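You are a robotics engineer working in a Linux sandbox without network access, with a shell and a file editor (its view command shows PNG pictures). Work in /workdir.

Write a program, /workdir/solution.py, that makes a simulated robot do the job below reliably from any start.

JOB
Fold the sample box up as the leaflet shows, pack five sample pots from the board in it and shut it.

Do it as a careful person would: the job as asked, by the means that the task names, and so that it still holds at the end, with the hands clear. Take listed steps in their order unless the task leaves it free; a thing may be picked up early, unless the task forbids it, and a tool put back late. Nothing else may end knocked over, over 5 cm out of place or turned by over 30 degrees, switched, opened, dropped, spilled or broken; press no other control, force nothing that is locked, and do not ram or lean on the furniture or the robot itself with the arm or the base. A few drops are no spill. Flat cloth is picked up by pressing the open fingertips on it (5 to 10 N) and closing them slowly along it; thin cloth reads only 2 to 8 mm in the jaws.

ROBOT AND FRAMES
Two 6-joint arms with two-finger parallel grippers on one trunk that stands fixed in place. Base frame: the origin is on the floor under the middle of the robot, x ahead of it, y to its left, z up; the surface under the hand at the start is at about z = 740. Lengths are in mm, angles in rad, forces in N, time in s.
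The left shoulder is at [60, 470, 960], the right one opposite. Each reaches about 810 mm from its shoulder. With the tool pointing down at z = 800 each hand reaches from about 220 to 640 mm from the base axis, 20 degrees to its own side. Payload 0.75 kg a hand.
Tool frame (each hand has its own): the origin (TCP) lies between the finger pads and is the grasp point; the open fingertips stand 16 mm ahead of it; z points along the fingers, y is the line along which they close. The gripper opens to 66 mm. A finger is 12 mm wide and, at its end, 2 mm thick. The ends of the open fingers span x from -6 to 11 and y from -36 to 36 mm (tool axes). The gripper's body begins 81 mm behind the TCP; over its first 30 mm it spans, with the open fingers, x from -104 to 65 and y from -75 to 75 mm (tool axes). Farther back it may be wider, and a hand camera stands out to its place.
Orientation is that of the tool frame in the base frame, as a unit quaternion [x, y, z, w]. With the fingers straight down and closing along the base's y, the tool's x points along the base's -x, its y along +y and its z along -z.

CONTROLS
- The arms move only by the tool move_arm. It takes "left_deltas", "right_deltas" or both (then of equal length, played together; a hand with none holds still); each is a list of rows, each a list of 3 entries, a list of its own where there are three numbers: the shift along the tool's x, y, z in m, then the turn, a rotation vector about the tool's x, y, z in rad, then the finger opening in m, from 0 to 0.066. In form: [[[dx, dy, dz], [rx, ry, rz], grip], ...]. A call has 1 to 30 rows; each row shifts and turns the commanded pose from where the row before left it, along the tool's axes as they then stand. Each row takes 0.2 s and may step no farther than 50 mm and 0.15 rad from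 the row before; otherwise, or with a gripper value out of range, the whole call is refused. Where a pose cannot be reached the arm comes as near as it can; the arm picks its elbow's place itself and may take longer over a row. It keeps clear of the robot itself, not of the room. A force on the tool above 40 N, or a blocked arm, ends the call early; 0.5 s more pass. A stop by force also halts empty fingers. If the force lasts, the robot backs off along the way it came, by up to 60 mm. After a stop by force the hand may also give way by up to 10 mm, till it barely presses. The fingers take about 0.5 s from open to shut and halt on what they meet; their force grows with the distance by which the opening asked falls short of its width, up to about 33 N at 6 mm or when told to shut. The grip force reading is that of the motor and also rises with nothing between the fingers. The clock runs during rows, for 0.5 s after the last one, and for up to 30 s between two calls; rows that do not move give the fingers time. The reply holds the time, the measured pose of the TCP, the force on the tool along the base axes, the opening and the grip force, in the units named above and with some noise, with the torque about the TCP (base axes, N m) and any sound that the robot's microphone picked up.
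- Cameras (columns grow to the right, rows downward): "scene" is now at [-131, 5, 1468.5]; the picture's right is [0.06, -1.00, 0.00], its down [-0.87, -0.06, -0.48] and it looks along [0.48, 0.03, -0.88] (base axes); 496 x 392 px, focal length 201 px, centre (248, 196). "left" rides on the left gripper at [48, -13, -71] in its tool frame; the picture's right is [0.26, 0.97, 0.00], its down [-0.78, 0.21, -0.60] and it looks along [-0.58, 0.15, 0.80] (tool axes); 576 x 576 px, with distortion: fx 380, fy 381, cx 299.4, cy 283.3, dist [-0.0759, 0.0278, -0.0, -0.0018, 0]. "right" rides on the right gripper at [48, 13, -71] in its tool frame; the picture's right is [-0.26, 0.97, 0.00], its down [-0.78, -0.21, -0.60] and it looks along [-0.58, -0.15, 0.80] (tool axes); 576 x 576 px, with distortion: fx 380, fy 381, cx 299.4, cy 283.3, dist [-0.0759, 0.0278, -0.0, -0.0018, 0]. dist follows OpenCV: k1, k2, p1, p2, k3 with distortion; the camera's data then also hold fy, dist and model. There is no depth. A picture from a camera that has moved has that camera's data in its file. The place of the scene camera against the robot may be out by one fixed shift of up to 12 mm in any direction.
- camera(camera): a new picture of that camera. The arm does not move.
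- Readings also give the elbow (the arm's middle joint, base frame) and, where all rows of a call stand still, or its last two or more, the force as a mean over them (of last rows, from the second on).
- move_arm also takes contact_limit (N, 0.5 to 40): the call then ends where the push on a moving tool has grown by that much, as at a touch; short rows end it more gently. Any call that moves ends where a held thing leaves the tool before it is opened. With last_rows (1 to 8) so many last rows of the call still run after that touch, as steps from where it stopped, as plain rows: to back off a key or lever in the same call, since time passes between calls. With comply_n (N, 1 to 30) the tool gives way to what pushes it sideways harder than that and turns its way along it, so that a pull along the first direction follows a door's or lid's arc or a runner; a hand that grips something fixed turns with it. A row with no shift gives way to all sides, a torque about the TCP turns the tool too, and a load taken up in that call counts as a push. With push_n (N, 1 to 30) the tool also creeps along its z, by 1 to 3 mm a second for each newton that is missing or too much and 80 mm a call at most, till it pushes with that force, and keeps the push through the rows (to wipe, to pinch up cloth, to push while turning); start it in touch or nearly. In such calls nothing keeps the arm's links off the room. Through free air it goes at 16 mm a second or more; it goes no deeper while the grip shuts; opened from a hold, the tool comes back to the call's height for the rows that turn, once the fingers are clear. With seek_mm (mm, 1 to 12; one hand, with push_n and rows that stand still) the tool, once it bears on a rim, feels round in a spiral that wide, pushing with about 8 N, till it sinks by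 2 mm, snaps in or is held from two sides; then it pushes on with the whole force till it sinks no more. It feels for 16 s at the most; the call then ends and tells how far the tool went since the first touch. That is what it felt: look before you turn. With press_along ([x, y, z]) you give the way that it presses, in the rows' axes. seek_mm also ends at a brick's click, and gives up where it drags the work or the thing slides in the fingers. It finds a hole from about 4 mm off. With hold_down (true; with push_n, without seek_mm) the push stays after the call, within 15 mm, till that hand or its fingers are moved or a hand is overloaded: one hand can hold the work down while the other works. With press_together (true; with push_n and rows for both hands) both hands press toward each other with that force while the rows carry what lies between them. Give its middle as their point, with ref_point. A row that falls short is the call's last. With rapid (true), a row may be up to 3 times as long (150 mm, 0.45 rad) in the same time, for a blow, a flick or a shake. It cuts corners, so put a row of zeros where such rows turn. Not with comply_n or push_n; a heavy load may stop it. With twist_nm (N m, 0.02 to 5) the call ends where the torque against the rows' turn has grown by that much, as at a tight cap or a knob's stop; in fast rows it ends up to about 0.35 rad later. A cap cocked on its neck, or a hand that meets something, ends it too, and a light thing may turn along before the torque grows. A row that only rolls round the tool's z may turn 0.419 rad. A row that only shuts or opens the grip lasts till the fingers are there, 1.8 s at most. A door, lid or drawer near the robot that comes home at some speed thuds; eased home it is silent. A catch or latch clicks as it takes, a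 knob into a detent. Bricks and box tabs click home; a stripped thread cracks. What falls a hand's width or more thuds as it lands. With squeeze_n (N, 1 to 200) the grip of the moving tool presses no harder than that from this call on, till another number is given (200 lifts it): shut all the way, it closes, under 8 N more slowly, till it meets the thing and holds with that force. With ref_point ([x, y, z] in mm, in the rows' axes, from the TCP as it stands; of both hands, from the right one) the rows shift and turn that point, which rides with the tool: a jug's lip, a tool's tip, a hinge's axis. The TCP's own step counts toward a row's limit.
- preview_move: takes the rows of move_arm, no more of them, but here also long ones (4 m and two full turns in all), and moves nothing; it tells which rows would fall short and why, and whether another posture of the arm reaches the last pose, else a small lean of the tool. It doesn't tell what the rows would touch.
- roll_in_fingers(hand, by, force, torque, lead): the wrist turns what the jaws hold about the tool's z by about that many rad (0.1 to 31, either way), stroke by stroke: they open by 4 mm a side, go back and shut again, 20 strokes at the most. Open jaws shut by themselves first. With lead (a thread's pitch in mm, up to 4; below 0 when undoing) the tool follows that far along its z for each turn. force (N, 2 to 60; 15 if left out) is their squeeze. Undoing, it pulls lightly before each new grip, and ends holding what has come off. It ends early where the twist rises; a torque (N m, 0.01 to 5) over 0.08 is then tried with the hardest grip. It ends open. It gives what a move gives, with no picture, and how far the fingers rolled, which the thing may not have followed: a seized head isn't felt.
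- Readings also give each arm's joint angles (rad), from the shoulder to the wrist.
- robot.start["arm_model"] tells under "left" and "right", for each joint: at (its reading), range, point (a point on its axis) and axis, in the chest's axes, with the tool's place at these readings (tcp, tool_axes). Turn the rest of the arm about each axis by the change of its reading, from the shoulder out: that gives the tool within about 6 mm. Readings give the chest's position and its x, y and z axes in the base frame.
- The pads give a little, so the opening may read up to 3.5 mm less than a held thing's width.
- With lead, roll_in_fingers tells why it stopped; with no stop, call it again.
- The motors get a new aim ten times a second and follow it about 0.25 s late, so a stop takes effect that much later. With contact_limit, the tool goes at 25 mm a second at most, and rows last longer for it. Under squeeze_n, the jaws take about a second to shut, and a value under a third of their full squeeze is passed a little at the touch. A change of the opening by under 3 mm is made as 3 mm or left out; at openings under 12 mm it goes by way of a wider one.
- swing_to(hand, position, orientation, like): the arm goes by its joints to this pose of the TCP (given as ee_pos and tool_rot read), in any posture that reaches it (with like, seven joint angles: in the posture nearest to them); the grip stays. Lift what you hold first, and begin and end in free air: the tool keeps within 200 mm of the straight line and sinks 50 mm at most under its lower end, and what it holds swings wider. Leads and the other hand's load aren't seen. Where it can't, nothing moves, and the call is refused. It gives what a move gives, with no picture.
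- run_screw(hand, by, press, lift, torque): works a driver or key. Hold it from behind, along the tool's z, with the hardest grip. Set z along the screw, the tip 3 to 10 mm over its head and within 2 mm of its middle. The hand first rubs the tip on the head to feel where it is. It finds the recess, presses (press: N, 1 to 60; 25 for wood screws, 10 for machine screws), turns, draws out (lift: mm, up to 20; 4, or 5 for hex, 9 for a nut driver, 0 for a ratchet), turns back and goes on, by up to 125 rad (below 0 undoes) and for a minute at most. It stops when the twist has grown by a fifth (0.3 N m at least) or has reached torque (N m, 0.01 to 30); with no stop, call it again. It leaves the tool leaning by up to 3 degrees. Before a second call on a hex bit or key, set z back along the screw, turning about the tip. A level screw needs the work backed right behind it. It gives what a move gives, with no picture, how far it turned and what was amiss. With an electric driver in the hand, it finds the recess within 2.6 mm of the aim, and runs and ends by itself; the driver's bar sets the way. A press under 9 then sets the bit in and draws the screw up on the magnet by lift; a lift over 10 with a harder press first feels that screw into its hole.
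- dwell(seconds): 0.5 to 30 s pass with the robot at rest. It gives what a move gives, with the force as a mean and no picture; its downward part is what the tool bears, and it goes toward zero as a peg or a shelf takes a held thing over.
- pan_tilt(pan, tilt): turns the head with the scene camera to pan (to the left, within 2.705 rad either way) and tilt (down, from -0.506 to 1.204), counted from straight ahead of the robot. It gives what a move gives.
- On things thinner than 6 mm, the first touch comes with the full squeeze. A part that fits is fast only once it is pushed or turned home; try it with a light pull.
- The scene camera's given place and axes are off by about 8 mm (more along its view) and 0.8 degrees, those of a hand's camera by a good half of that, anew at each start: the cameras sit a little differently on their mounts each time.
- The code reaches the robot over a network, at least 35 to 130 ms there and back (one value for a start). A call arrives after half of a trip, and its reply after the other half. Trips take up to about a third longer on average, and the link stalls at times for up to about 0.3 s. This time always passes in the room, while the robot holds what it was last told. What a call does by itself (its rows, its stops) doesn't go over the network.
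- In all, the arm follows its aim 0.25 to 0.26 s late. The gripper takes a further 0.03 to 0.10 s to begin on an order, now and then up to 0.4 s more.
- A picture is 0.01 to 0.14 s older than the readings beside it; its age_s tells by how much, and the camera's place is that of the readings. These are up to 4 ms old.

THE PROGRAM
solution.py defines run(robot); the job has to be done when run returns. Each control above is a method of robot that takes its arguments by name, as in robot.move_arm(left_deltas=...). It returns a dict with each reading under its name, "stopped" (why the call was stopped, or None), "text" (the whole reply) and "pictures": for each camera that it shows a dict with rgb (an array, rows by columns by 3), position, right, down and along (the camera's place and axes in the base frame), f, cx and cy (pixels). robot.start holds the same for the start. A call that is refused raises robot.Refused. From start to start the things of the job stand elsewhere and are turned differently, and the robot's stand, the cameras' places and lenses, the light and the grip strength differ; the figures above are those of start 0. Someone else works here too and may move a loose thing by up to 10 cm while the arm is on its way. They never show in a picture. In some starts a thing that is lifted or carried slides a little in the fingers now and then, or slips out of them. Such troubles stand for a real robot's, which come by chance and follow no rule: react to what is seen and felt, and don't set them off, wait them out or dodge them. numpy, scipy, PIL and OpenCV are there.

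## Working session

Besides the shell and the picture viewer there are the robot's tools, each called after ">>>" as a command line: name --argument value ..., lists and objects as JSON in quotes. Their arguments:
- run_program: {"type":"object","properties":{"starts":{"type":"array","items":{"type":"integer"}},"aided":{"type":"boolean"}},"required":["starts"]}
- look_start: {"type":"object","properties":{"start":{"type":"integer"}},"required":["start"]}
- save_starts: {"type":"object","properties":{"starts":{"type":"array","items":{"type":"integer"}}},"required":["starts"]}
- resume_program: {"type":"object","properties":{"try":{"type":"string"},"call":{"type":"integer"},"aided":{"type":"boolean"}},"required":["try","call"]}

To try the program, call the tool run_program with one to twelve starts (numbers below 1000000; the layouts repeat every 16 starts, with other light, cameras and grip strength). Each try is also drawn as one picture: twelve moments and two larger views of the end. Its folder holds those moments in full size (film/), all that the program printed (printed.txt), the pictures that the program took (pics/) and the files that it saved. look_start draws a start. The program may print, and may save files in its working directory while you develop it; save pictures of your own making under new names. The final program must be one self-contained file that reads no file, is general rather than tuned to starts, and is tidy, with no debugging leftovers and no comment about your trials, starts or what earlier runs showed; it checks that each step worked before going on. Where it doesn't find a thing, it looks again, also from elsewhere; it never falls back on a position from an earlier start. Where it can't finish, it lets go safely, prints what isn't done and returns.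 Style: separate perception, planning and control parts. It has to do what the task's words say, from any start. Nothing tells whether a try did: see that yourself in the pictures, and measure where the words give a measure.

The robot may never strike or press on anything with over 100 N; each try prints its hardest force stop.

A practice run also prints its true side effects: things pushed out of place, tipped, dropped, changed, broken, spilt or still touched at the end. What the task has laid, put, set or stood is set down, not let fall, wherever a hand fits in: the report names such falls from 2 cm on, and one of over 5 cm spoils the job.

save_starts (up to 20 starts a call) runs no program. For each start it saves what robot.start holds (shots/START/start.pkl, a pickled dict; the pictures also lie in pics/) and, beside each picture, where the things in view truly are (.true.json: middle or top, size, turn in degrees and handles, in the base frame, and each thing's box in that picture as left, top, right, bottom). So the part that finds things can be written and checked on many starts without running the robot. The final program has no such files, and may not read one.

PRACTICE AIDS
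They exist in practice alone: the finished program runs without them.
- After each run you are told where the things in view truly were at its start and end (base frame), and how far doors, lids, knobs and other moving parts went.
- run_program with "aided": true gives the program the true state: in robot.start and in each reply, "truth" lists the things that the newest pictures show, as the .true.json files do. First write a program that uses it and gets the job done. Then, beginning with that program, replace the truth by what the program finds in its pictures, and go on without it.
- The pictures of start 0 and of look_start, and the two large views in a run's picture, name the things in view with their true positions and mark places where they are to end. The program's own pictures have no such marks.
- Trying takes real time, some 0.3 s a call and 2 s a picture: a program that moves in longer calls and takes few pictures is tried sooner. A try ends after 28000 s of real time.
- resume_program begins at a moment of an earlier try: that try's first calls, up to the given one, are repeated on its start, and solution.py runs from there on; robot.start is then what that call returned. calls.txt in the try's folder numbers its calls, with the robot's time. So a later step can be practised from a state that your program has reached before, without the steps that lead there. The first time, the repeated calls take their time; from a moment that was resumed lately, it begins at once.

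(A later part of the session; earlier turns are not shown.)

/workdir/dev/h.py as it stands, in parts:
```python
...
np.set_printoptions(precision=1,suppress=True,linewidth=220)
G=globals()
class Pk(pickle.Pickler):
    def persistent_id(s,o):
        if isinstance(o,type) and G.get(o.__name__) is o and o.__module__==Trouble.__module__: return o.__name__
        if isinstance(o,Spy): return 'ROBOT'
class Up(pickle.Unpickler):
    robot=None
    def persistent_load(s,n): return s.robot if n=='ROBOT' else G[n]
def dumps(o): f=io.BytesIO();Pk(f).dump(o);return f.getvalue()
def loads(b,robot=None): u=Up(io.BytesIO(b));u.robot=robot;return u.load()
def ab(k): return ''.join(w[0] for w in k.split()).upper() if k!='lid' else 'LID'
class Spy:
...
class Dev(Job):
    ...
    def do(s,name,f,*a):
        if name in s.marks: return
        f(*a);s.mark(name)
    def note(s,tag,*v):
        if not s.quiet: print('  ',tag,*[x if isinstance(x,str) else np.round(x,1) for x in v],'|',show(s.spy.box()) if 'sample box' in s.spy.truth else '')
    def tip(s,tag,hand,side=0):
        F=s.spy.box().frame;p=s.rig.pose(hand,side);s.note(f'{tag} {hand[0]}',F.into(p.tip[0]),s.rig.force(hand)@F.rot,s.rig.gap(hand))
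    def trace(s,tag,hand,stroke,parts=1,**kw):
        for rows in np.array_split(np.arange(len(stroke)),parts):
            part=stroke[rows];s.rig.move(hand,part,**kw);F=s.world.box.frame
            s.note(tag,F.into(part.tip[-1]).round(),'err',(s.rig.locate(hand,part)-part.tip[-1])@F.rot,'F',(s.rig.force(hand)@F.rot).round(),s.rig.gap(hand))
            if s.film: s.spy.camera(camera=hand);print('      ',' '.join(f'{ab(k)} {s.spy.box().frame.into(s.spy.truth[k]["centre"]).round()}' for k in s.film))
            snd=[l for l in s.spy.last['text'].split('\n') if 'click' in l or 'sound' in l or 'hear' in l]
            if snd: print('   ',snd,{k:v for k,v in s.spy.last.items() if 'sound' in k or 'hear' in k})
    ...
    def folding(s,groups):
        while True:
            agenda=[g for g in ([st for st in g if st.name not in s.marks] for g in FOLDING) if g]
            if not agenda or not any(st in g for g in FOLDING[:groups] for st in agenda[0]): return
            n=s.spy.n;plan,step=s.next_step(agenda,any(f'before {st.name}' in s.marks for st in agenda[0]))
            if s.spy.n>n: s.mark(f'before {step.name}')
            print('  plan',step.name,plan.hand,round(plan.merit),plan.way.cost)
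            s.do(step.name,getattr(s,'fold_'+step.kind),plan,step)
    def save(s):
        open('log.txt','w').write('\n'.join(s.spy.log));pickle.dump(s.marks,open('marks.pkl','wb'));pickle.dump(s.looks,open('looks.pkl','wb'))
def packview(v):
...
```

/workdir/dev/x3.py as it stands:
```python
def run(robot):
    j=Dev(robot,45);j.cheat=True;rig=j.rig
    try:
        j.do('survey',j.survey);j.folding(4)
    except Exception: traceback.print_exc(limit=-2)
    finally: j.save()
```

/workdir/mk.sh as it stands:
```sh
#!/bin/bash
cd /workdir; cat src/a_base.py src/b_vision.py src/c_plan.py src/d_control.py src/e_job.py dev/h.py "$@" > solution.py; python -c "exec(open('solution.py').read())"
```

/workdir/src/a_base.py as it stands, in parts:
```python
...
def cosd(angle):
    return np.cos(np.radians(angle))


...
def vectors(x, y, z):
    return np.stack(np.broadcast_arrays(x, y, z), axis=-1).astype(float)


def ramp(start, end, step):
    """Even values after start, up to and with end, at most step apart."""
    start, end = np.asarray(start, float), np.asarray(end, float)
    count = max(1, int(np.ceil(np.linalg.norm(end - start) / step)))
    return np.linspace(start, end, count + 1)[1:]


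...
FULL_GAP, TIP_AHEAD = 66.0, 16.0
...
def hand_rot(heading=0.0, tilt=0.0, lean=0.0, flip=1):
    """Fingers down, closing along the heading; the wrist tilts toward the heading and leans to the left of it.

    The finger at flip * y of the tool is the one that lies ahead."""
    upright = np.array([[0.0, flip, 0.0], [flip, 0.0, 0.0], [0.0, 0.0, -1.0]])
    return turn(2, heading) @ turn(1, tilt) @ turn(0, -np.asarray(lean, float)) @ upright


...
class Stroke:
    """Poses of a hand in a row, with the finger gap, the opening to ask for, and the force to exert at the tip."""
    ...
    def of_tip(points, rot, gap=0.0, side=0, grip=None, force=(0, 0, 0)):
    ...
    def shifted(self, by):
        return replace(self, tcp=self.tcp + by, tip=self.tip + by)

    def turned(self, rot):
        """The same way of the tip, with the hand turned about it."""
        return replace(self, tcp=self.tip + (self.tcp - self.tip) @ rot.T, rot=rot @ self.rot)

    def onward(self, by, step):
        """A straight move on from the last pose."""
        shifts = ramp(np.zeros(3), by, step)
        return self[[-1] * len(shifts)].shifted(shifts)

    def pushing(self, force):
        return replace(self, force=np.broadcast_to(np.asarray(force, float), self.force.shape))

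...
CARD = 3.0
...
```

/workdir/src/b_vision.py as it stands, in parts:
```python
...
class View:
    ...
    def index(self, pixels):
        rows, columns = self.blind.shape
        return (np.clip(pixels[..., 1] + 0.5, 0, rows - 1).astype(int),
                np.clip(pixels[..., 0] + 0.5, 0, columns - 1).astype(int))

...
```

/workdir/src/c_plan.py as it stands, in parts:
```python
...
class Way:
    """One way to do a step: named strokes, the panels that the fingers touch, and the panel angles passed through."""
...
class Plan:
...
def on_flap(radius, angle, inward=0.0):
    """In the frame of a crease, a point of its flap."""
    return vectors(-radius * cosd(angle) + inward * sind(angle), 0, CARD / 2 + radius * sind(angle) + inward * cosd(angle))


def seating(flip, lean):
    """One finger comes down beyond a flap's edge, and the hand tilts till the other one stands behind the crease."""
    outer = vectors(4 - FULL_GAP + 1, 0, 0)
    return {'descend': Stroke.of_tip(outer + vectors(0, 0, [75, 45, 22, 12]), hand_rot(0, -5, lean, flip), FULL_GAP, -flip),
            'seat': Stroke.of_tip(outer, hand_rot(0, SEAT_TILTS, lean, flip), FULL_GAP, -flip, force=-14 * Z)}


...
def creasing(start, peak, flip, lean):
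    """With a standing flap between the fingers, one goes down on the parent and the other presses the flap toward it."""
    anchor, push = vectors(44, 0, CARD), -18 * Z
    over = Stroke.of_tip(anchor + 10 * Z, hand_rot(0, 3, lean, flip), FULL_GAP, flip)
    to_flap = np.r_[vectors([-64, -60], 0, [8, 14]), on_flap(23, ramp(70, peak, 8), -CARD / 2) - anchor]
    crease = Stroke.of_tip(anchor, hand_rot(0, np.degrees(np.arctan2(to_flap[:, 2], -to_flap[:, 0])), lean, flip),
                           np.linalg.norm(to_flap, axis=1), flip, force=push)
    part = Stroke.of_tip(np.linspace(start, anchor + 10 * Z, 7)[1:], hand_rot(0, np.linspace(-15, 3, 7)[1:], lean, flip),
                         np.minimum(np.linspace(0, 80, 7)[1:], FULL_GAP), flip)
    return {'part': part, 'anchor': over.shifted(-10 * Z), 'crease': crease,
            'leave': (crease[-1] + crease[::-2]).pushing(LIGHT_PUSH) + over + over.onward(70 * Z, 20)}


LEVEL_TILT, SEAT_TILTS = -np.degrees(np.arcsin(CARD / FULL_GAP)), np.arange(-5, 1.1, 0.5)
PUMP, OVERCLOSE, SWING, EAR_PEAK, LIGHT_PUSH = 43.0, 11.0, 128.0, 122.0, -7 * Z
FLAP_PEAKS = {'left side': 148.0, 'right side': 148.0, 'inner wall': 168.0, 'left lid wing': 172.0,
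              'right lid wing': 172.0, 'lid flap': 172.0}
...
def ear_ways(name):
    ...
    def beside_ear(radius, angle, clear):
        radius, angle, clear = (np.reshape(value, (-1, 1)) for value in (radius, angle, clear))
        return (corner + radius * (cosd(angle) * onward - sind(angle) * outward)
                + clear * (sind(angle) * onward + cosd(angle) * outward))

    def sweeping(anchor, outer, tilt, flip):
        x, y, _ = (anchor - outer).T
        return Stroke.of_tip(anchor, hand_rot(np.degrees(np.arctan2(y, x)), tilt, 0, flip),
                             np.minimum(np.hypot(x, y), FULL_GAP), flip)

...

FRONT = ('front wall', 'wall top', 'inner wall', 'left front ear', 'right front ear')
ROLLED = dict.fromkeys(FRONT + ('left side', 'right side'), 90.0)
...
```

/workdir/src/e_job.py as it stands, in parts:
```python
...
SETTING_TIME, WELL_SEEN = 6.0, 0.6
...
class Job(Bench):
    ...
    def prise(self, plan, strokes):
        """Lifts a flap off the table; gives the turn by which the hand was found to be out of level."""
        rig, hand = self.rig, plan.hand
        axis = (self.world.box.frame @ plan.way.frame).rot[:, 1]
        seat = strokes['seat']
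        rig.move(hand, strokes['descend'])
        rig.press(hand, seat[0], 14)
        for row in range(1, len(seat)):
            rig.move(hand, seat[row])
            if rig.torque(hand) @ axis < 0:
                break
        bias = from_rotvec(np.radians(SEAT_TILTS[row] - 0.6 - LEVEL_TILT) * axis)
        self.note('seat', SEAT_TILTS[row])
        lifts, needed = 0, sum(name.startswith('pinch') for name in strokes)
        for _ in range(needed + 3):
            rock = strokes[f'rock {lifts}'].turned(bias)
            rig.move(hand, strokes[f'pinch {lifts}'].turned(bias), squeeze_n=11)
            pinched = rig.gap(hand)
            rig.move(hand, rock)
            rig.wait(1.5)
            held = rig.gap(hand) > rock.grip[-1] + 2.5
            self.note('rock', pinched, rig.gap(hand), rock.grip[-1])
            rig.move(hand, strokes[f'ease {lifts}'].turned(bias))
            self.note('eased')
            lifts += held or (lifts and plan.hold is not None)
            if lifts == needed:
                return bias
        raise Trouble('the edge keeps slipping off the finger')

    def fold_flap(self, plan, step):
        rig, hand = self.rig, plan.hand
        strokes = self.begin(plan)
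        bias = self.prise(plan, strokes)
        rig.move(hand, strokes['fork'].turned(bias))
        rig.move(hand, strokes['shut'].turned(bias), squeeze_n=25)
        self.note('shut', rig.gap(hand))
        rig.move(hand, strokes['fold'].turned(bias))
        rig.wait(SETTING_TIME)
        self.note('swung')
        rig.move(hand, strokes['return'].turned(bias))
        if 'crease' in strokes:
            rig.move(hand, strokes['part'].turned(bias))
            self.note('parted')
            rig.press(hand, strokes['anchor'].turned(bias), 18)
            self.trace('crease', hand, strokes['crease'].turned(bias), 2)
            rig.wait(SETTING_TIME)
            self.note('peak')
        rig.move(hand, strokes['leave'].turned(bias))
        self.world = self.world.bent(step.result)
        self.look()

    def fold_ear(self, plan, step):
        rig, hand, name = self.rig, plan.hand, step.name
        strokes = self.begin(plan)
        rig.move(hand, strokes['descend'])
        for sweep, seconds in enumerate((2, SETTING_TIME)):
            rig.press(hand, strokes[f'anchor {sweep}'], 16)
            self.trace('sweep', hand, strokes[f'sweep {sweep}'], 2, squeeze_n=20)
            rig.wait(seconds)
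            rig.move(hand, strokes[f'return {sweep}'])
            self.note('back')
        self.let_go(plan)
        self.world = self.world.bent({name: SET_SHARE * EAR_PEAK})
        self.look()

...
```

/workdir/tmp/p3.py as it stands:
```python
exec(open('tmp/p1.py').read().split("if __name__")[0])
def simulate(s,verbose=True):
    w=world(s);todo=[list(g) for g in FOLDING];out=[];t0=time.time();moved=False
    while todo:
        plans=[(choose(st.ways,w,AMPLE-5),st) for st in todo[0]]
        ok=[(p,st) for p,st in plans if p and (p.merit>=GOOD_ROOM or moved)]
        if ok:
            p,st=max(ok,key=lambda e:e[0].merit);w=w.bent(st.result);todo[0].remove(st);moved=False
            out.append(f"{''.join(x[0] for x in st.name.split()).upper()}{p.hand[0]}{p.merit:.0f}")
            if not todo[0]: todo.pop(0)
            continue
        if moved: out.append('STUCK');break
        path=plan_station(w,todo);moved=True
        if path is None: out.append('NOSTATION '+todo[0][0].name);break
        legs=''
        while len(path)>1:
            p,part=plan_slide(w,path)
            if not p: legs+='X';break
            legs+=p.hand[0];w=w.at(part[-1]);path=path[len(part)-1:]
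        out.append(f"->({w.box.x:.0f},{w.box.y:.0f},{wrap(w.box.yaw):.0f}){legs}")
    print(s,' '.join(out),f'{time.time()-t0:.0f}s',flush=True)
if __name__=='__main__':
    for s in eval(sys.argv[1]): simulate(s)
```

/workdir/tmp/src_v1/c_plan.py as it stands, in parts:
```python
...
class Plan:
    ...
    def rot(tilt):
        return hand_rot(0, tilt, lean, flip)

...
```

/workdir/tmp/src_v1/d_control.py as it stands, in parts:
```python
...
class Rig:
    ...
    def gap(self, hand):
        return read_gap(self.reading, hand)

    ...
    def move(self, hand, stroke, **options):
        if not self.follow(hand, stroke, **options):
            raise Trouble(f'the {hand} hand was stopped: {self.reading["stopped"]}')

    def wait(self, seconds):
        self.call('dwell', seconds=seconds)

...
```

>>> resume_program --try "045_start7" --call 224 --aided true

```text
start 7: the program ran to its end; ended at 614 s after 31 calls; force stops 1, the hardest at 56 N; side effects: sample box roll is still touched; sample box inner is still touched; sample box lid is still touched; picture: runs/046_start7/film.png
truly, at the start (base frame, mm): sample box middle [404.0, 277.0, 741.0], turned -96.0 degrees; sample pot middle [378.0, 3.0, 761.0], turned -148.0 degrees; sample box inside top [405.0, 277.0, 743.0], turned -96.0 degrees; sample pot middle [453.0, -127.0, 761.0], turned -97.0 degrees; sample pot middle [453.0, -37.0, 761.0], turned -114.0 degrees; sample pot middle [528.0, -77.0, 761.0], turned -80.0 degrees; sample pot middle [378.0, -87.0, 761.0], turned -131.0 degrees; sample box front wall middle [305.0, 288.0, 741.0], turned to -0.0 degrees (shut 90.0, open 0.0); sample box wall top middle [278.0, 291.0, 741.0], turned to -0.0 degrees (shut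 90.0, open 0.0); sample box right side middle [389.0, 151.0, 741.0], turned to 0.0 degrees (shut 90.0, open 0.0); sample box inner wall middle [251.0, 294.0, 741.0], turned to -0.0 degrees (shut 90.0, open 0.0); sample box right front ear middle [290.0, 163.0, 741.0], turned to -0.0 degrees (shut 90.0, open 0.0); sample box back wall middle [502.0, 266.0, 741.0], turned to -0.0 degrees (shut 90.0, open 0.0); sample box left side middle [418.0, 402.0, 741.0], turned to 0.0 degrees (shut 90.0, open 0.0); sample box left front ear middle [318.0, 413.0, 741.0], turned to -0.0 degrees (shut 90.0, open 0.0); sample box right back ear middle [487.0, 140.0, 741.0], turned to 0.0 degrees (shut 90.0, open 0.0)
truly, at the end (base frame, mm): sample box middle [325.0, 384.0, 741.0], turned 173.0 degrees; sample box inside top [325.0, 382.0, 743.0], turned 173.0 degrees; sample pot middle [453.0, -127.0, 761.0], turned -97.0 degrees; sample pot middle [453.0, -37.0, 761.0], turned -114.0 degrees; sample pot middle [528.0, -77.0, 761.0], turned -80.0 degrees; sample box inner wall middle [331.0, 431.0, 798.0], turned to 81.7 degrees (shut 90.0, open 0.0); sample box wall top middle [334.0, 456.0, 794.0], turned to 4.7 degrees (shut 90.0, open 0.0); sample box lid flap middle [292.0, 104.0, 742.0], turned to 0.1 degrees (shut 90.0, open 0.0); sample box front wall middle [334.0, 457.0, 766.0], turned to 91.3 degrees (shut 90.0, open 0.0); sample box lid middle [302.0, 193.0, 741.0], turned to -0.0 degrees (shut 90.0, open 0.0); sample box left front ear middle [411.0, 439.0, 772.0], turned to 101.0 degrees (shut 90.0, open 0.0); sample box right front ear middle [255.0, 458.0, 772.0], turned to 101.1 degrees (shut 90.0, open 0.0); sample box left lid wing middle [417.0, 176.0, 742.0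], turned to 0.2 degrees (shut 90.0, open 0.0); sample box left side middle [431.0, 371.0, 766.0], turned to 77.2 degrees (shut 90.0, open 0.0); sample box right side middle [219.0, 396.0, 766.0], turned to 77.2 degrees (shut 90.0, open 0.0); sample box back wall middle [313.0, 286.0, 741.0], turned to -0.0 degrees (shut 90.0, open 0.0)
truly, parts that move: sample box front wall turns from 90 (shut) to 0 (open) degrees: -0 at the start, -0.9 to 94.3 on the way, 91.3 at the end; sample box wall top turns from 90 (shut) to 0 (open) degrees: -0 at the start, -0 to 15.8 on the way, 4.7 at the end; sample box right side turns from 90 (shut) to 0 (open) degrees: 0 at the start, 0 to 137.3 on the way, 77.2 at the end; sample box inner wall turns from 90 (shut) to 0 (open) degrees: -0 at the start, -0.1 to 155 on the way, 81.7 at the end; sample box right front ear turns from 90 (shut) to 0 (open) degrees: -0 at the start, -5.7 to 121.3 on the way, 101.1 at the end; sample box back wall turns from 90 (shut) to 0 (open) degrees: -0 at the start, -0.3 to 0.3 on the way, -0 at the end; sample box left side turns from 90 (shut) to 0 (open) degrees: 0 at the start, 0 to 134.9 on the way, 77.2 at the end; sample box left front ear turns from 90 (shut) to 0 (open) degrees: -0 at the start, -1.2 to 117.9 on the way, 101 at the end
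resume inner wall 548.3 548.3
  plan front wall left 8 0.0
   fit 227 l 0 0.76 [-3.9  2.6  0.2] 
   seat -2.0 | 325,383,173 RS:80 RFE:71 RBE:71 WT:3 IW:92 LS:74 LFE:69 LBE:70
   rock 61.4 53.8 48.7 | 325,383,173 RFE:73 FW:41 WT:6 IW:97
   eased | 325,383,173 RFE:71 FW:17 WT:4 IW:92
   rock 56.6 49.0 45.6 | 325,383,173 RFE:78 FW:60 LFE:81
   eased | 325,384,173 RFE:71 FW:29 LFE:69
   stand [ -0. -80.  46.] err [-1.3  0.9  1.6] F [ 5. -6.  2.] 65.9 | 325,384,173 RS:73 RFE:100 FW:88 IW:76 LS:72 LFE:103
   rear [ -0. -76.  50.] err [-0.7  2.5 -0.7] F [ 4. -2.  2.] 65.9 | 325,384,173 RFE:105 FW:93 LFE:108
   roll [ -0. -76.  50.] err [-0.9  4.  -0.3] F [ 3. -1.  2.] 54.7 | 325,384,173 RFE:107 WT:2
   roll [ -0. -76.  50.] err [-1.5  2.3 -0.7] F [-4. -5. -3.] 42.6 | 325,384,173 RFE:100 LFE:100
   roll [ -0. -76.  49.] err [-2.   2.3  1.2] F [-3. -3.  4.] 39.4 | 325,384,173 RFE:103 LFE:103
   roll [ -0. -76.  48.] err [-2.3  2.2  6.5] F [ 3. -2. 21.] 37.1 | 325,384,173 WT:5 LS:76
      252 move_arm l [338.3 449.2 812.3] F[ 5.  4. -3.] g42.6 4
      253 move_arm l [338.4 443.8 810.4] F[3. 3. 4.] g39.4 4
      254 move_arm l [338.4 440.5 812.3] F[-3.  2. 21.] g37.1 3
      255 move_arm l [338.5 438.5 814.1] F[-3.  1. 12.] g34.2 3
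   STOP 255 move_arm stopped in row 3 (left hand): the force on the tool passed its limit at 56 N (the readings are from after the stop); the commanded pose is now the measured one
Traceback (most recent call last):
  File "solution.py", line 1889, in trace
    part=stroke[rows];s.rig.move(hand,part,**kw);F=s.world.box.frame
                      ~~~~~~~~~~^^^^^^^^^^^^^^^^
  File "solution.py", line 1572, in move
    raise Trouble(f'the {hand} hand was stopped: {self.reading["stopped"]}')
<run_path>.Trouble: the left hand was stopped: stopped in row 3 (left hand): the force on the tool passed its limit at 56 N (the readings are from after the stop); the commanded pose is now the measured one
```

```bash
cd /workdir && python - <<'E'
p='src/c_plan.py';s=open(p).read()
s=s.replace("anchor, push = vectors(44, 0, CARD), -18 * Z\n    over","anchor, push, angles = vectors(46, 0, CARD), -18 * Z, ramp(70, peak, 8)\n    over")
s=s.replace("on_flap(23, ramp(70, peak, 8), -CARD / 2) - anchor]","on_flap(np.linspace(24, 30, len(angles)), angles, -CARD / 2) - anchor]")
s=s.replace("'left side': 148.0, 'right side': 148.0","'left side': 158.0, 'right side': 158.0")
s=s.replace("43.0, 11.0, 128.0, 122.0, -7 * Z","43.0, 11.0, 128.0, 147.0, -10 * Z")
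s=s.replace("""    return {'descend': Stroke.of_tip(outer + vectors(0, 0, [75, 45, 22, 12]), hand_rot(0, -5, lean, flip), FULL_GAP, -flip),""","""    return {'descend': Stroke.of_tip(outer + vectors([-6, -6, -6, -6, -6, -3, 0], 0, [75, 45, 22, 12, 7, 7, 7]),
                                     hand_rot(0, -5, lean, flip), FULL_GAP, -flip),""")
a=s.index("    def sweeping(anchor, outer, tilt, flip):");b=s.index("FRONT = ('front wall'")
s=s[:a]+'''    def sweeping(radius, start, end, least, flip):
        angles = np.r_[[start] * 3, ramp(start, end, 7)]
        anchor = beside_ear(radius, end, -CARD / 2)[0]
        outer = beside_ear(np.maximum(radius * cosd(end - angles), least), angles, np.r_[28, 20, 13, np.linspace(7, 0, len(angles) - 3)])
        x, y, _ = (anchor - outer).T
        gaps = np.minimum(np.hypot(x, y), FULL_GAP)
        return Stroke.of_tip(anchor, hand_rot(np.degrees(np.arctan2(y, x)), np.interp(gaps, [5, 40], [0, 4]), 0, flip), gaps, flip)

    ways = []
    for flip in (1, -1):
        sweeps = [sweeping(*sweep, flip) for sweep in EAR_SWEEPS]
        strokes = {'descend': sweeps[0][[0] * 3].shifted(vectors(0, 0, [75, 45, 15]))}
        for number, (sweep, onward_sweep) in enumerate(zip(sweeps, sweeps[1:] + [None])):
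            back = sweep[[-1, -1, -2, -3, -4, -5, -6, -8, -10, 1, 0, 0]].pushing(LIGHT_PUSH)
            if onward_sweep:
                above = Stroke.of_tip(np.linspace(sweep.tip[0], onward_sweep.tip[0], 5) + 10 * Z, Slerp([0, 4], Rotation.from_matrix(
                    [sweep.rot[0], onward_sweep.rot[0]]))(range(5)).as_matrix(), FULL_GAP, flip)
            else:
                above = back.onward(70 * Z, 18).pushing(0)
            strokes.update({f'anchor {number}': sweep[0], f'return {number}': back + above,
                            f'sweep {number}': (sweep + replace(sweep[[-1] * 2], grip=np.zeros(2))).pushing(push)})
        ways.append(Way(strokes, (name, ear.parent), tuple({name: angle} for angle in (0, 60, EAR_PEAK))))
    return tuple(ways)


EAR_SWEEPS = ((47, 0, 56, 26), (40, 26, 110, 30), (50, 58, EAR_PEAK, 30))
'''+s[b:]
open(p,'w').write(s)
p='src/e_job.py';s=open(p).read()
s=s.replace("enumerate((2, SETTING_TIME))","enumerate((2, 3, SETTING_TIME))")
s=s.replace("self.trace('sweep', hand, strokes[f'sweep {sweep}'], 2, squeeze_n=20)\n            rig.wait(seconds)","rig.move(hand, strokes[f'sweep {sweep}'], squeeze_n=20)\n            rig.wait(seconds)\n            self.note('swept', rig.gap(hand))")
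s=s.replace("self.trace('crease', hand, strokes['crease'].turned(bias), 2)","self.trace('crease', hand, strokes['crease'].turned(bias), 1)")
s=s.replace("            self.note('eased')\n","").replace("            self.note('parted')\n","").replace("        self.note('swung')\n","")
open(p,'w').write(s)
E
./mk.sh dev/x3.py; python tmp/p3.py "[7]"
```

```text
7 LSl20 RSl17 RFEl20 RBEl20 LFEl20 LBEl20 ->(464,337,-166)l IWl17 FWl10 RLWl9 ->(329,457,-166)l LLWl18 LFl17 9s
```

```bash
cd /workdir && python - <<'E'
p='dev/h.py';s=open(p).read()
s=s.replace("G=globals()\n","""G=globals()
import builtins,sys
OUT=[]
def print(*a,**k):
    OUT.append(' '.join(map(str,a)))
    if LOUD: builtins.print(*a,**k)
LOUD=False
def fail():
    t=traceback.format_exc(limit=-3);OUT.append(t);builtins.print(' | '.join(l.strip() for l in t.split('\\n') if l.strip().startswith(('File','<','T','V','I','K','A','N')))[-400:])
""")
s=s.replace("open('log.txt','w')","open('out.txt','w').write('\\n'.join(OUT)+'\\n');open('log.txt','w')")
open(p,'w').write(s)
E
cat > dev/x3.py <<'E'
def run(robot):
    j=Dev(robot,45);j.cheat=True;rig=j.rig
    try:
        j.do('survey',j.survey);j.folding(4)
    except Exception: fail()
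    finally: j.save()
E
./mk.sh dev/x3.py
```

```text
(no output)
```

>>> run_program --starts '[7,0,9]' --aided true

```text
start 7: the program ran to its end; ended at 679 s after 258 calls; force stops 0; side effects: sample box front is still touched; sample box inner is still touched; sample box right dust is still touched; picture: runs/047_start7/film.png
truly, at the start (base frame, mm): sample box middle [404.0, 277.0, 741.0], turned -96.0 degrees; sample pot middle [378.0, 3.0, 761.0], turned -148.0 degrees; sample box inside top [405.0, 277.0, 743.0], turned -96.0 degrees; sample pot middle [453.0, -127.0, 761.0], turned -97.0 degrees; sample pot middle [453.0, -37.0, 761.0], turned -114.0 degrees; sample pot middle [528.0, -77.0, 761.0], turned -80.0 degrees; sample pot middle [378.0, -87.0, 761.0], turned -131.0 degrees; sample box front wall middle [305.0, 288.0, 741.0], turned to -0.0 degrees (shut 90.0, open 0.0); sample box wall top middle [278.0, 291.0, 741.0], turned to -0.0 degrees (shut 90.0, open 0.0); sample box right side middle [389.0, 151.0, 741.0], turned to 0.0 degrees (shut 90.0, open 0.0); sample box inner wall middle [251.0, 294.0, 741.0], turned to -0.0 degrees (shut 90.0, open 0.0); sample box right front ear middle [290.0, 163.0, 741.0], turned to -0.0 degrees (shut 90.0, open 0.0); sample box back wall middle [502.0, 266.0, 741.0], turned to -0.0 degrees (shut 90.0, open 0.0); sample box left side middle [418.0, 402.0, 741.0], turned to 0.0 degrees (shut 90.0, open 0.0); sample box left front ear middle [318.0, 413.0, 741.0], turned to -0.0 degrees (shut 90.0, open 0.0); sample box right back ear middle [487.0, 140.0, 741.0], turned to 0.0 degrees (shut 90.0, open 0.0)
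truly, at the end (base frame, mm): sample box middle [464.0, 336.0, 741.0], turned -168.0 degrees; sample pot middle [378.0, 3.0, 761.0], turned -148.0 degrees; sample box inside top [464.0, 334.0, 743.0], turned -168.0 degrees; sample pot middle [528.0, -77.0, 761.0], turned -80.0 degrees; sample pot middle [378.0, -87.0, 761.0], turned -131.0 degrees; sample box wall top middle [448.0, 408.0, 794.0], turned to 7.9 degrees (shut 90.0, open 0.0); sample box inner wall middle [452.0, 389.0, 782.0], turned to 121.2 degrees (shut 90.0, open 0.0); sample box front wall middle [448.0, 408.0, 766.0], turned to 90.0 degrees (shut 90.0, open 0.0); sample box right lid wing middle [392.0, 120.0, 741.0], turned to -0.0 degrees (shut 90.0, open 0.0); sample box right front ear middle [376.0, 389.0, 769.0], turned to 89.6 degrees (shut 90.0, open 0.0); sample box left front ear middle [522.0, 421.0, 769.0], turned to 89.6 degrees (shut 90.0, open 0.0); sample box right side middle [362.0, 314.0, 766.0], turned to 84.1 degrees (shut 90.0, open 0.0); sample box lid middle [504.0, 148.0, 741.0], turned to 0.0 degrees (shut 90.0, open 0.0); sample box left side middle [566.0, 358.0, 766.0], turned to 84.1 degrees (shut 90.0, open 0.0); sample box lid flap middle [523.0, 61.0, 742.0], turned to 0.0 degrees (shut 90.0, open 0.0); sample box right back ear middle [404.0, 247.0, 769.0], turned to 82.9 degrees (shut 90.0, open 0.0)
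truly, parts that move: sample box front wall turns from 90 (shut) to 0 (open) degrees: -0 at the start, -0.1 to 90 on the way, 90 at the end; sample box wall top turns from 90 (shut) to 0 (open) degrees: -0 at the start, -0.3 to 12.5 on the way, 7.9 at the end; sample box right side turns from 90 (shut) to 0 (open) degrees: 0 at the start, 0 to 143.3 on the way, 84.1 at the end; sample box inner wall turns from 90 (shut) to 0 (open) degrees: -0 at the start, -0 to 155.1 on the way, 121.2 at the end; sample box right front ear turns from 90 (shut) to 0 (open) degrees: -0 at the start, -15.3 to 144.5 on the way, 89.6 at the end; sample box back wall turns from 90 (shut) to 0 (open) degrees: -0 at the start, -0.1 to 0.2 on the way, -0 at the end; sample box left side turns from 90 (shut) to 0 (open) degrees: 0 at the start, 0 to 144.7 on the way, 84.1 at the end; sample box left front ear turns from 90 (shut) to 0 (open) degrees: -0 at the start, -19 to 144 on the way, 89.6 at the end
Traceback (most recent call last): | File "solution.py", line 1778, in fold_front | File "solution.py", line 1901, in trace | File "solution.py", line 1578, in move | <run_path>.Trouble: the left hand was stopped: stopped in row 3 (left hand): the held thing left the tool; the commanded pose is now the measured one

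start 0: the program ran to its end; ended at 209 s after 75 calls; force stops 0; side effects: sample box right side is still touched; picture: runs/047_start0/film.png
truly, at the start (base frame, mm): sample box middle [409.0, 206.0, 741.0], turned -19.0 degrees; sample pot middle [424.0, -297.0, 761.0], turned -157.0 degrees; sample box inside top [409.0, 208.0, 743.0], turned -19.0 degrees; sample pot middle [445.0, -215.0, 761.0], turned 169.0 degrees; sample pot middle [357.0, -236.0, 761.0], turned -174.0 degrees; sample pot middle [467.0, -133.0, 761.0], turned 135.0 degrees; sample pot middle [378.0, -154.0, 761.0], turned 152.0 degrees; board middle [406.0, -205.0, 744.0], turned 165.0 degrees; sample box inner wall middle [360.0, 60.0, 741.0], turned to -0.0 degrees (shut 90.0, open 0.0); sample box left front ear middle [258.0, 151.0, 741.0], turned to -0.0 degrees (shut 90.0, open 0.0); sample box wall top middle [369.0, 86.0, 741.0], turned to -0.0 degrees (shut 90.0, open 0.0); sample box front wall middle [377.0, 112.0, 741.0], turned to -0.0 degrees (shut 90.0, open 0.0); sample box left side middle [289.0, 246.0, 741.0], turned to 0.0 degrees (shut 90.0, open 0.0); sample box right front ear middle [497.0, 71.0, 741.0], turned to -0.0 degrees (shut 90.0, open 0.0); sample box right side middle [529.0, 166.0, 741.0], turned to 0.0 degrees (shut 90.0, open 0.0); sample box left back ear middle [321.0, 339.0, 741.0], turned to 0.0 degrees (shut 90.0, open 0.0)
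truly, at the end (base frame, mm): sample box middle [354.0, 396.0, 742.0], turned -26.0 degrees; sample pot middle [424.0, -297.0, 761.0], turned -157.0 degrees; sample box inside top [355.0, 398.0, 743.0], turned -26.0 degrees; sample pot middle [445.0, -215.0, 761.0], turned 169.0 degrees; sample pot middle [357.0, -236.0, 761.0], turned -174.0 degrees; sample pot middle [467.0, -133.0, 761.0], turned 135.0 degrees; sample pot middle [378.0, -154.0, 761.0], turned 152.0 degrees; sample box right side middle [467.0, 340.0, 742.0], turned to 0.2 degrees (shut 90.0, open 0.0); sample box right back ear middle [511.0, 428.0, 742.0], turned to 0.1 degrees (shut 90.0, open 0.0); sample box right front ear middle [422.0, 250.0, 742.0], turned to 0.1 degrees (shut 90.0, open 0.0); sample box back wall middle [398.0, 484.0, 742.0], turned to 0.0 degrees (shut 90.0, open 0.0); sample box front wall middle [310.0, 308.0, 742.0], turned to 0.0 degrees (shut 90.0, open 0.0); sample box wall top middle [298.0, 283.0, 742.0], turned to -0.0 degrees (shut 90.0, open 0.0); sample box right lid wing middle [545.0, 519.0, 742.0], turned to 0.1 degrees (shut 90.0, open 0.0); sample box inner wall middle [286.0, 258.0, 742.0], turned to -0.0 degrees (shut 90.0, open 0.0); sample box lid middle [440.0, 568.0, 742.0], turned to -0.0 degrees (shut 90.0, open 0.0)
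truly, parts that move: sample box inner wall turns from 90 (shut) to 0 (open) degrees: -0 at the start, -0 to -0 on the way, -0 at the end; sample box left front ear turns from 90 (shut) to 0 (open) degrees: -0 at the start, -0 to 0.1 on the way, 0.1 at the end; sample box wall top turns from 90 (shut) to 0 (open) degrees: -0 at the start, -0 to -0 on the way, -0 at the end; sample box front wall turns from 90 (shut) to 0 (open) degrees: -0 at the start, -0 to 0.1 on the way, 0 at the end; sample box left side turns from 90 (shut) to 0 (open) degrees: 0 at the start, 0 to 0 on the way, 0 at the end; sample box right front ear turns from 90 (shut) to 0 (open) degrees: -0 at the start, -0 to 0.1 on the way, 0.1 at the end; sample box right side turns from 90 (shut) to 0 (open) degrees: 0 at the start, 0 to 0.5 on the way, 0.2 at the end; sample box left back ear turns from 90 (shut) to 0 (open) degrees: 0 at the start, 0 to 0.1 on the way, 0.1 at the end
Traceback (most recent call last): | File "solution.py", line 1894, in do | File "solution.py", line 1739, in fold_flap | File "solution.py", line 1734, in prise | <run_path>.Trouble: the edge keeps slipping off the finger

start 9: the program ran to its end; ended at 773 s after 291 calls; force stops 1, the hardest at 40 N; side effects: sample box front is still touched; sample box inner is still touched; sample box lid is still touched; picture: runs/047_start9/film.png
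truly, at the start (base frame, mm): sample box middle [344.0, 172.0, 741.0], turned -68.0 degrees; sample pot middle [455.0, -207.0, 761.0], turned -122.0 degrees; sample box inside top [346.0, 172.0, 743.0], turned -68.0 degrees; sample pot middle [426.0, -127.0, 761.0], turned -156.0 degrees; sample pot middle [397.0, -47.0, 761.0], turned 170.0 degrees; sample pot middle [336.0, -115.0, 761.0], turned -173.0 degrees; sample pot middle [365.0, -194.0, 761.0], turned -139.0 degrees; sample box right side middle [391.0, 55.0, 741.0], turned to 0.0 degrees (shut 90.0, open 0.0); sample box front wall middle [253.0, 135.0, 741.0], turned to -0.0 degrees (shut 90.0, open 0.0); sample box right front ear middle [298.0, 18.0, 741.0], turned to -0.0 degrees (shut 90.0, open 0.0); sample box wall top middle [227.0, 125.0, 741.0], turned to -0.0 degrees (shut 90.0, open 0.0); sample box inner wall middle [201.0, 115.0, 741.0], turned to -0.0 degrees (shut 90.0, open 0.0); sample box back wall middle [436.0, 208.0, 741.0], turned to -0.0 degrees (shut 90.0, open 0.0); sample box right back ear middle [482.0, 91.0, 741.0], turned to 0.0 degrees (shut 90.0, open 0.0); sample box left side middle [298.0, 289.0, 741.0], turned to 0.0 degrees (shut 90.0, open 0.0); sample box left front ear middle [205.0, 252.0, 741.0], turned to -0.0 degrees (shut 90.0, open 0.0)
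truly, at the end (base frame, mm): sample box middle [456.0, 367.0, 741.0], turned 164.0 degrees; sample pot middle [455.0, -207.0, 761.0], turned -122.0 degrees; sample box inside top [455.0, 365.0, 743.0], turned 164.0 degrees; sample pot middle [426.0, -127.0, 761.0], turned -156.0 degrees; sample pot middle [336.0, -115.0, 761.0], turned -173.0 degrees; sample box inner wall middle [470.0, 418.0, 784.0], turned to 112.5 degrees (shut 90.0, open 0.0); sample box wall top middle [476.0, 438.0, 794.0], turned to 9.7 degrees (shut 90.0, open 0.0); sample box front wall middle [476.0, 438.0, 766.0], turned to 89.8 degrees (shut 90.0, open 0.0); sample box right lid wing middle [292.0, 210.0, 742.0], turned to 0.2 degrees (shut 90.0, open 0.0); sample box left front ear middle [548.0, 415.0, 770.0], turned to 89.6 degrees (shut 90.0, open 0.0); sample box right front ear middle [402.0, 456.0, 770.0], turned to 89.6 degrees (shut 90.0, open 0.0); sample box lid flap middle [380.0, 96.0, 742.0], turned to 0.1 degrees (shut 90.0, open 0.0); sample box lid middle [404.0, 182.0, 742.0], turned to -0.1 degrees (shut 90.0, open 0.0); sample box left side middle [556.0, 339.0, 766.0], turned to 82.6 degrees (shut 90.0, open 0.0); sample box right side middle [355.0, 395.0, 766.0], turned to 82.6 degrees (shut 90.0, open 0.0); sample box left back ear middle [511.0, 276.0, 769.0], turned to 85.9 degrees (shut 90.0, open 0.0)
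truly, parts that move: sample box right side turns from 90 (shut) to 0 (open) degrees: 0 at the start, 0 to 143.4 on the way, 82.6 at the end; sample box front wall turns from 90 (shut) to 0 (open) degrees: -0 at the start, -0.1 to 93.3 on the way, 89.8 at the end; sample box right front ear turns from 90 (shut) to 0 (open) degrees: -0 at the start, -16 to 146.4 on the way, 89.6 at the end; sample box wall top turns from 90 (shut) to 0 (open) degrees: -0 at the start, -0.5 to 15.5 on the way, 9.7 at the end; sample box inner wall turns from 90 (shut) to 0 (open) degrees: -0 at the start, -0 to 155 on the way, 112.5 at the end; sample box back wall turns from 90 (shut) to 0 (open) degrees: -0 at the start, -0.1 to 0.1 on the way, -0 at the end; sample box right back ear turns from 90 (shut) to 0 (open) degrees: 0 at the start, -16.3 to 146.3 on the way, 85.8 at the end; sample box left side turns from 90 (shut) to 0 (open) degrees: 0 at the start, 0 to 148.2 on the way, 82.6 at the end
Traceback (most recent call last): | File "solution.py", line 1778, in fold_front | File "solution.py", line 1901, in trace | File "solution.py", line 1578, in move | <run_path>.Trouble: the left hand was stopped: stopped in row 3 (left hand): the force on the tool passed its limit at 40 N (the readings are from after the stop); the commanded pose is now the measured one
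```

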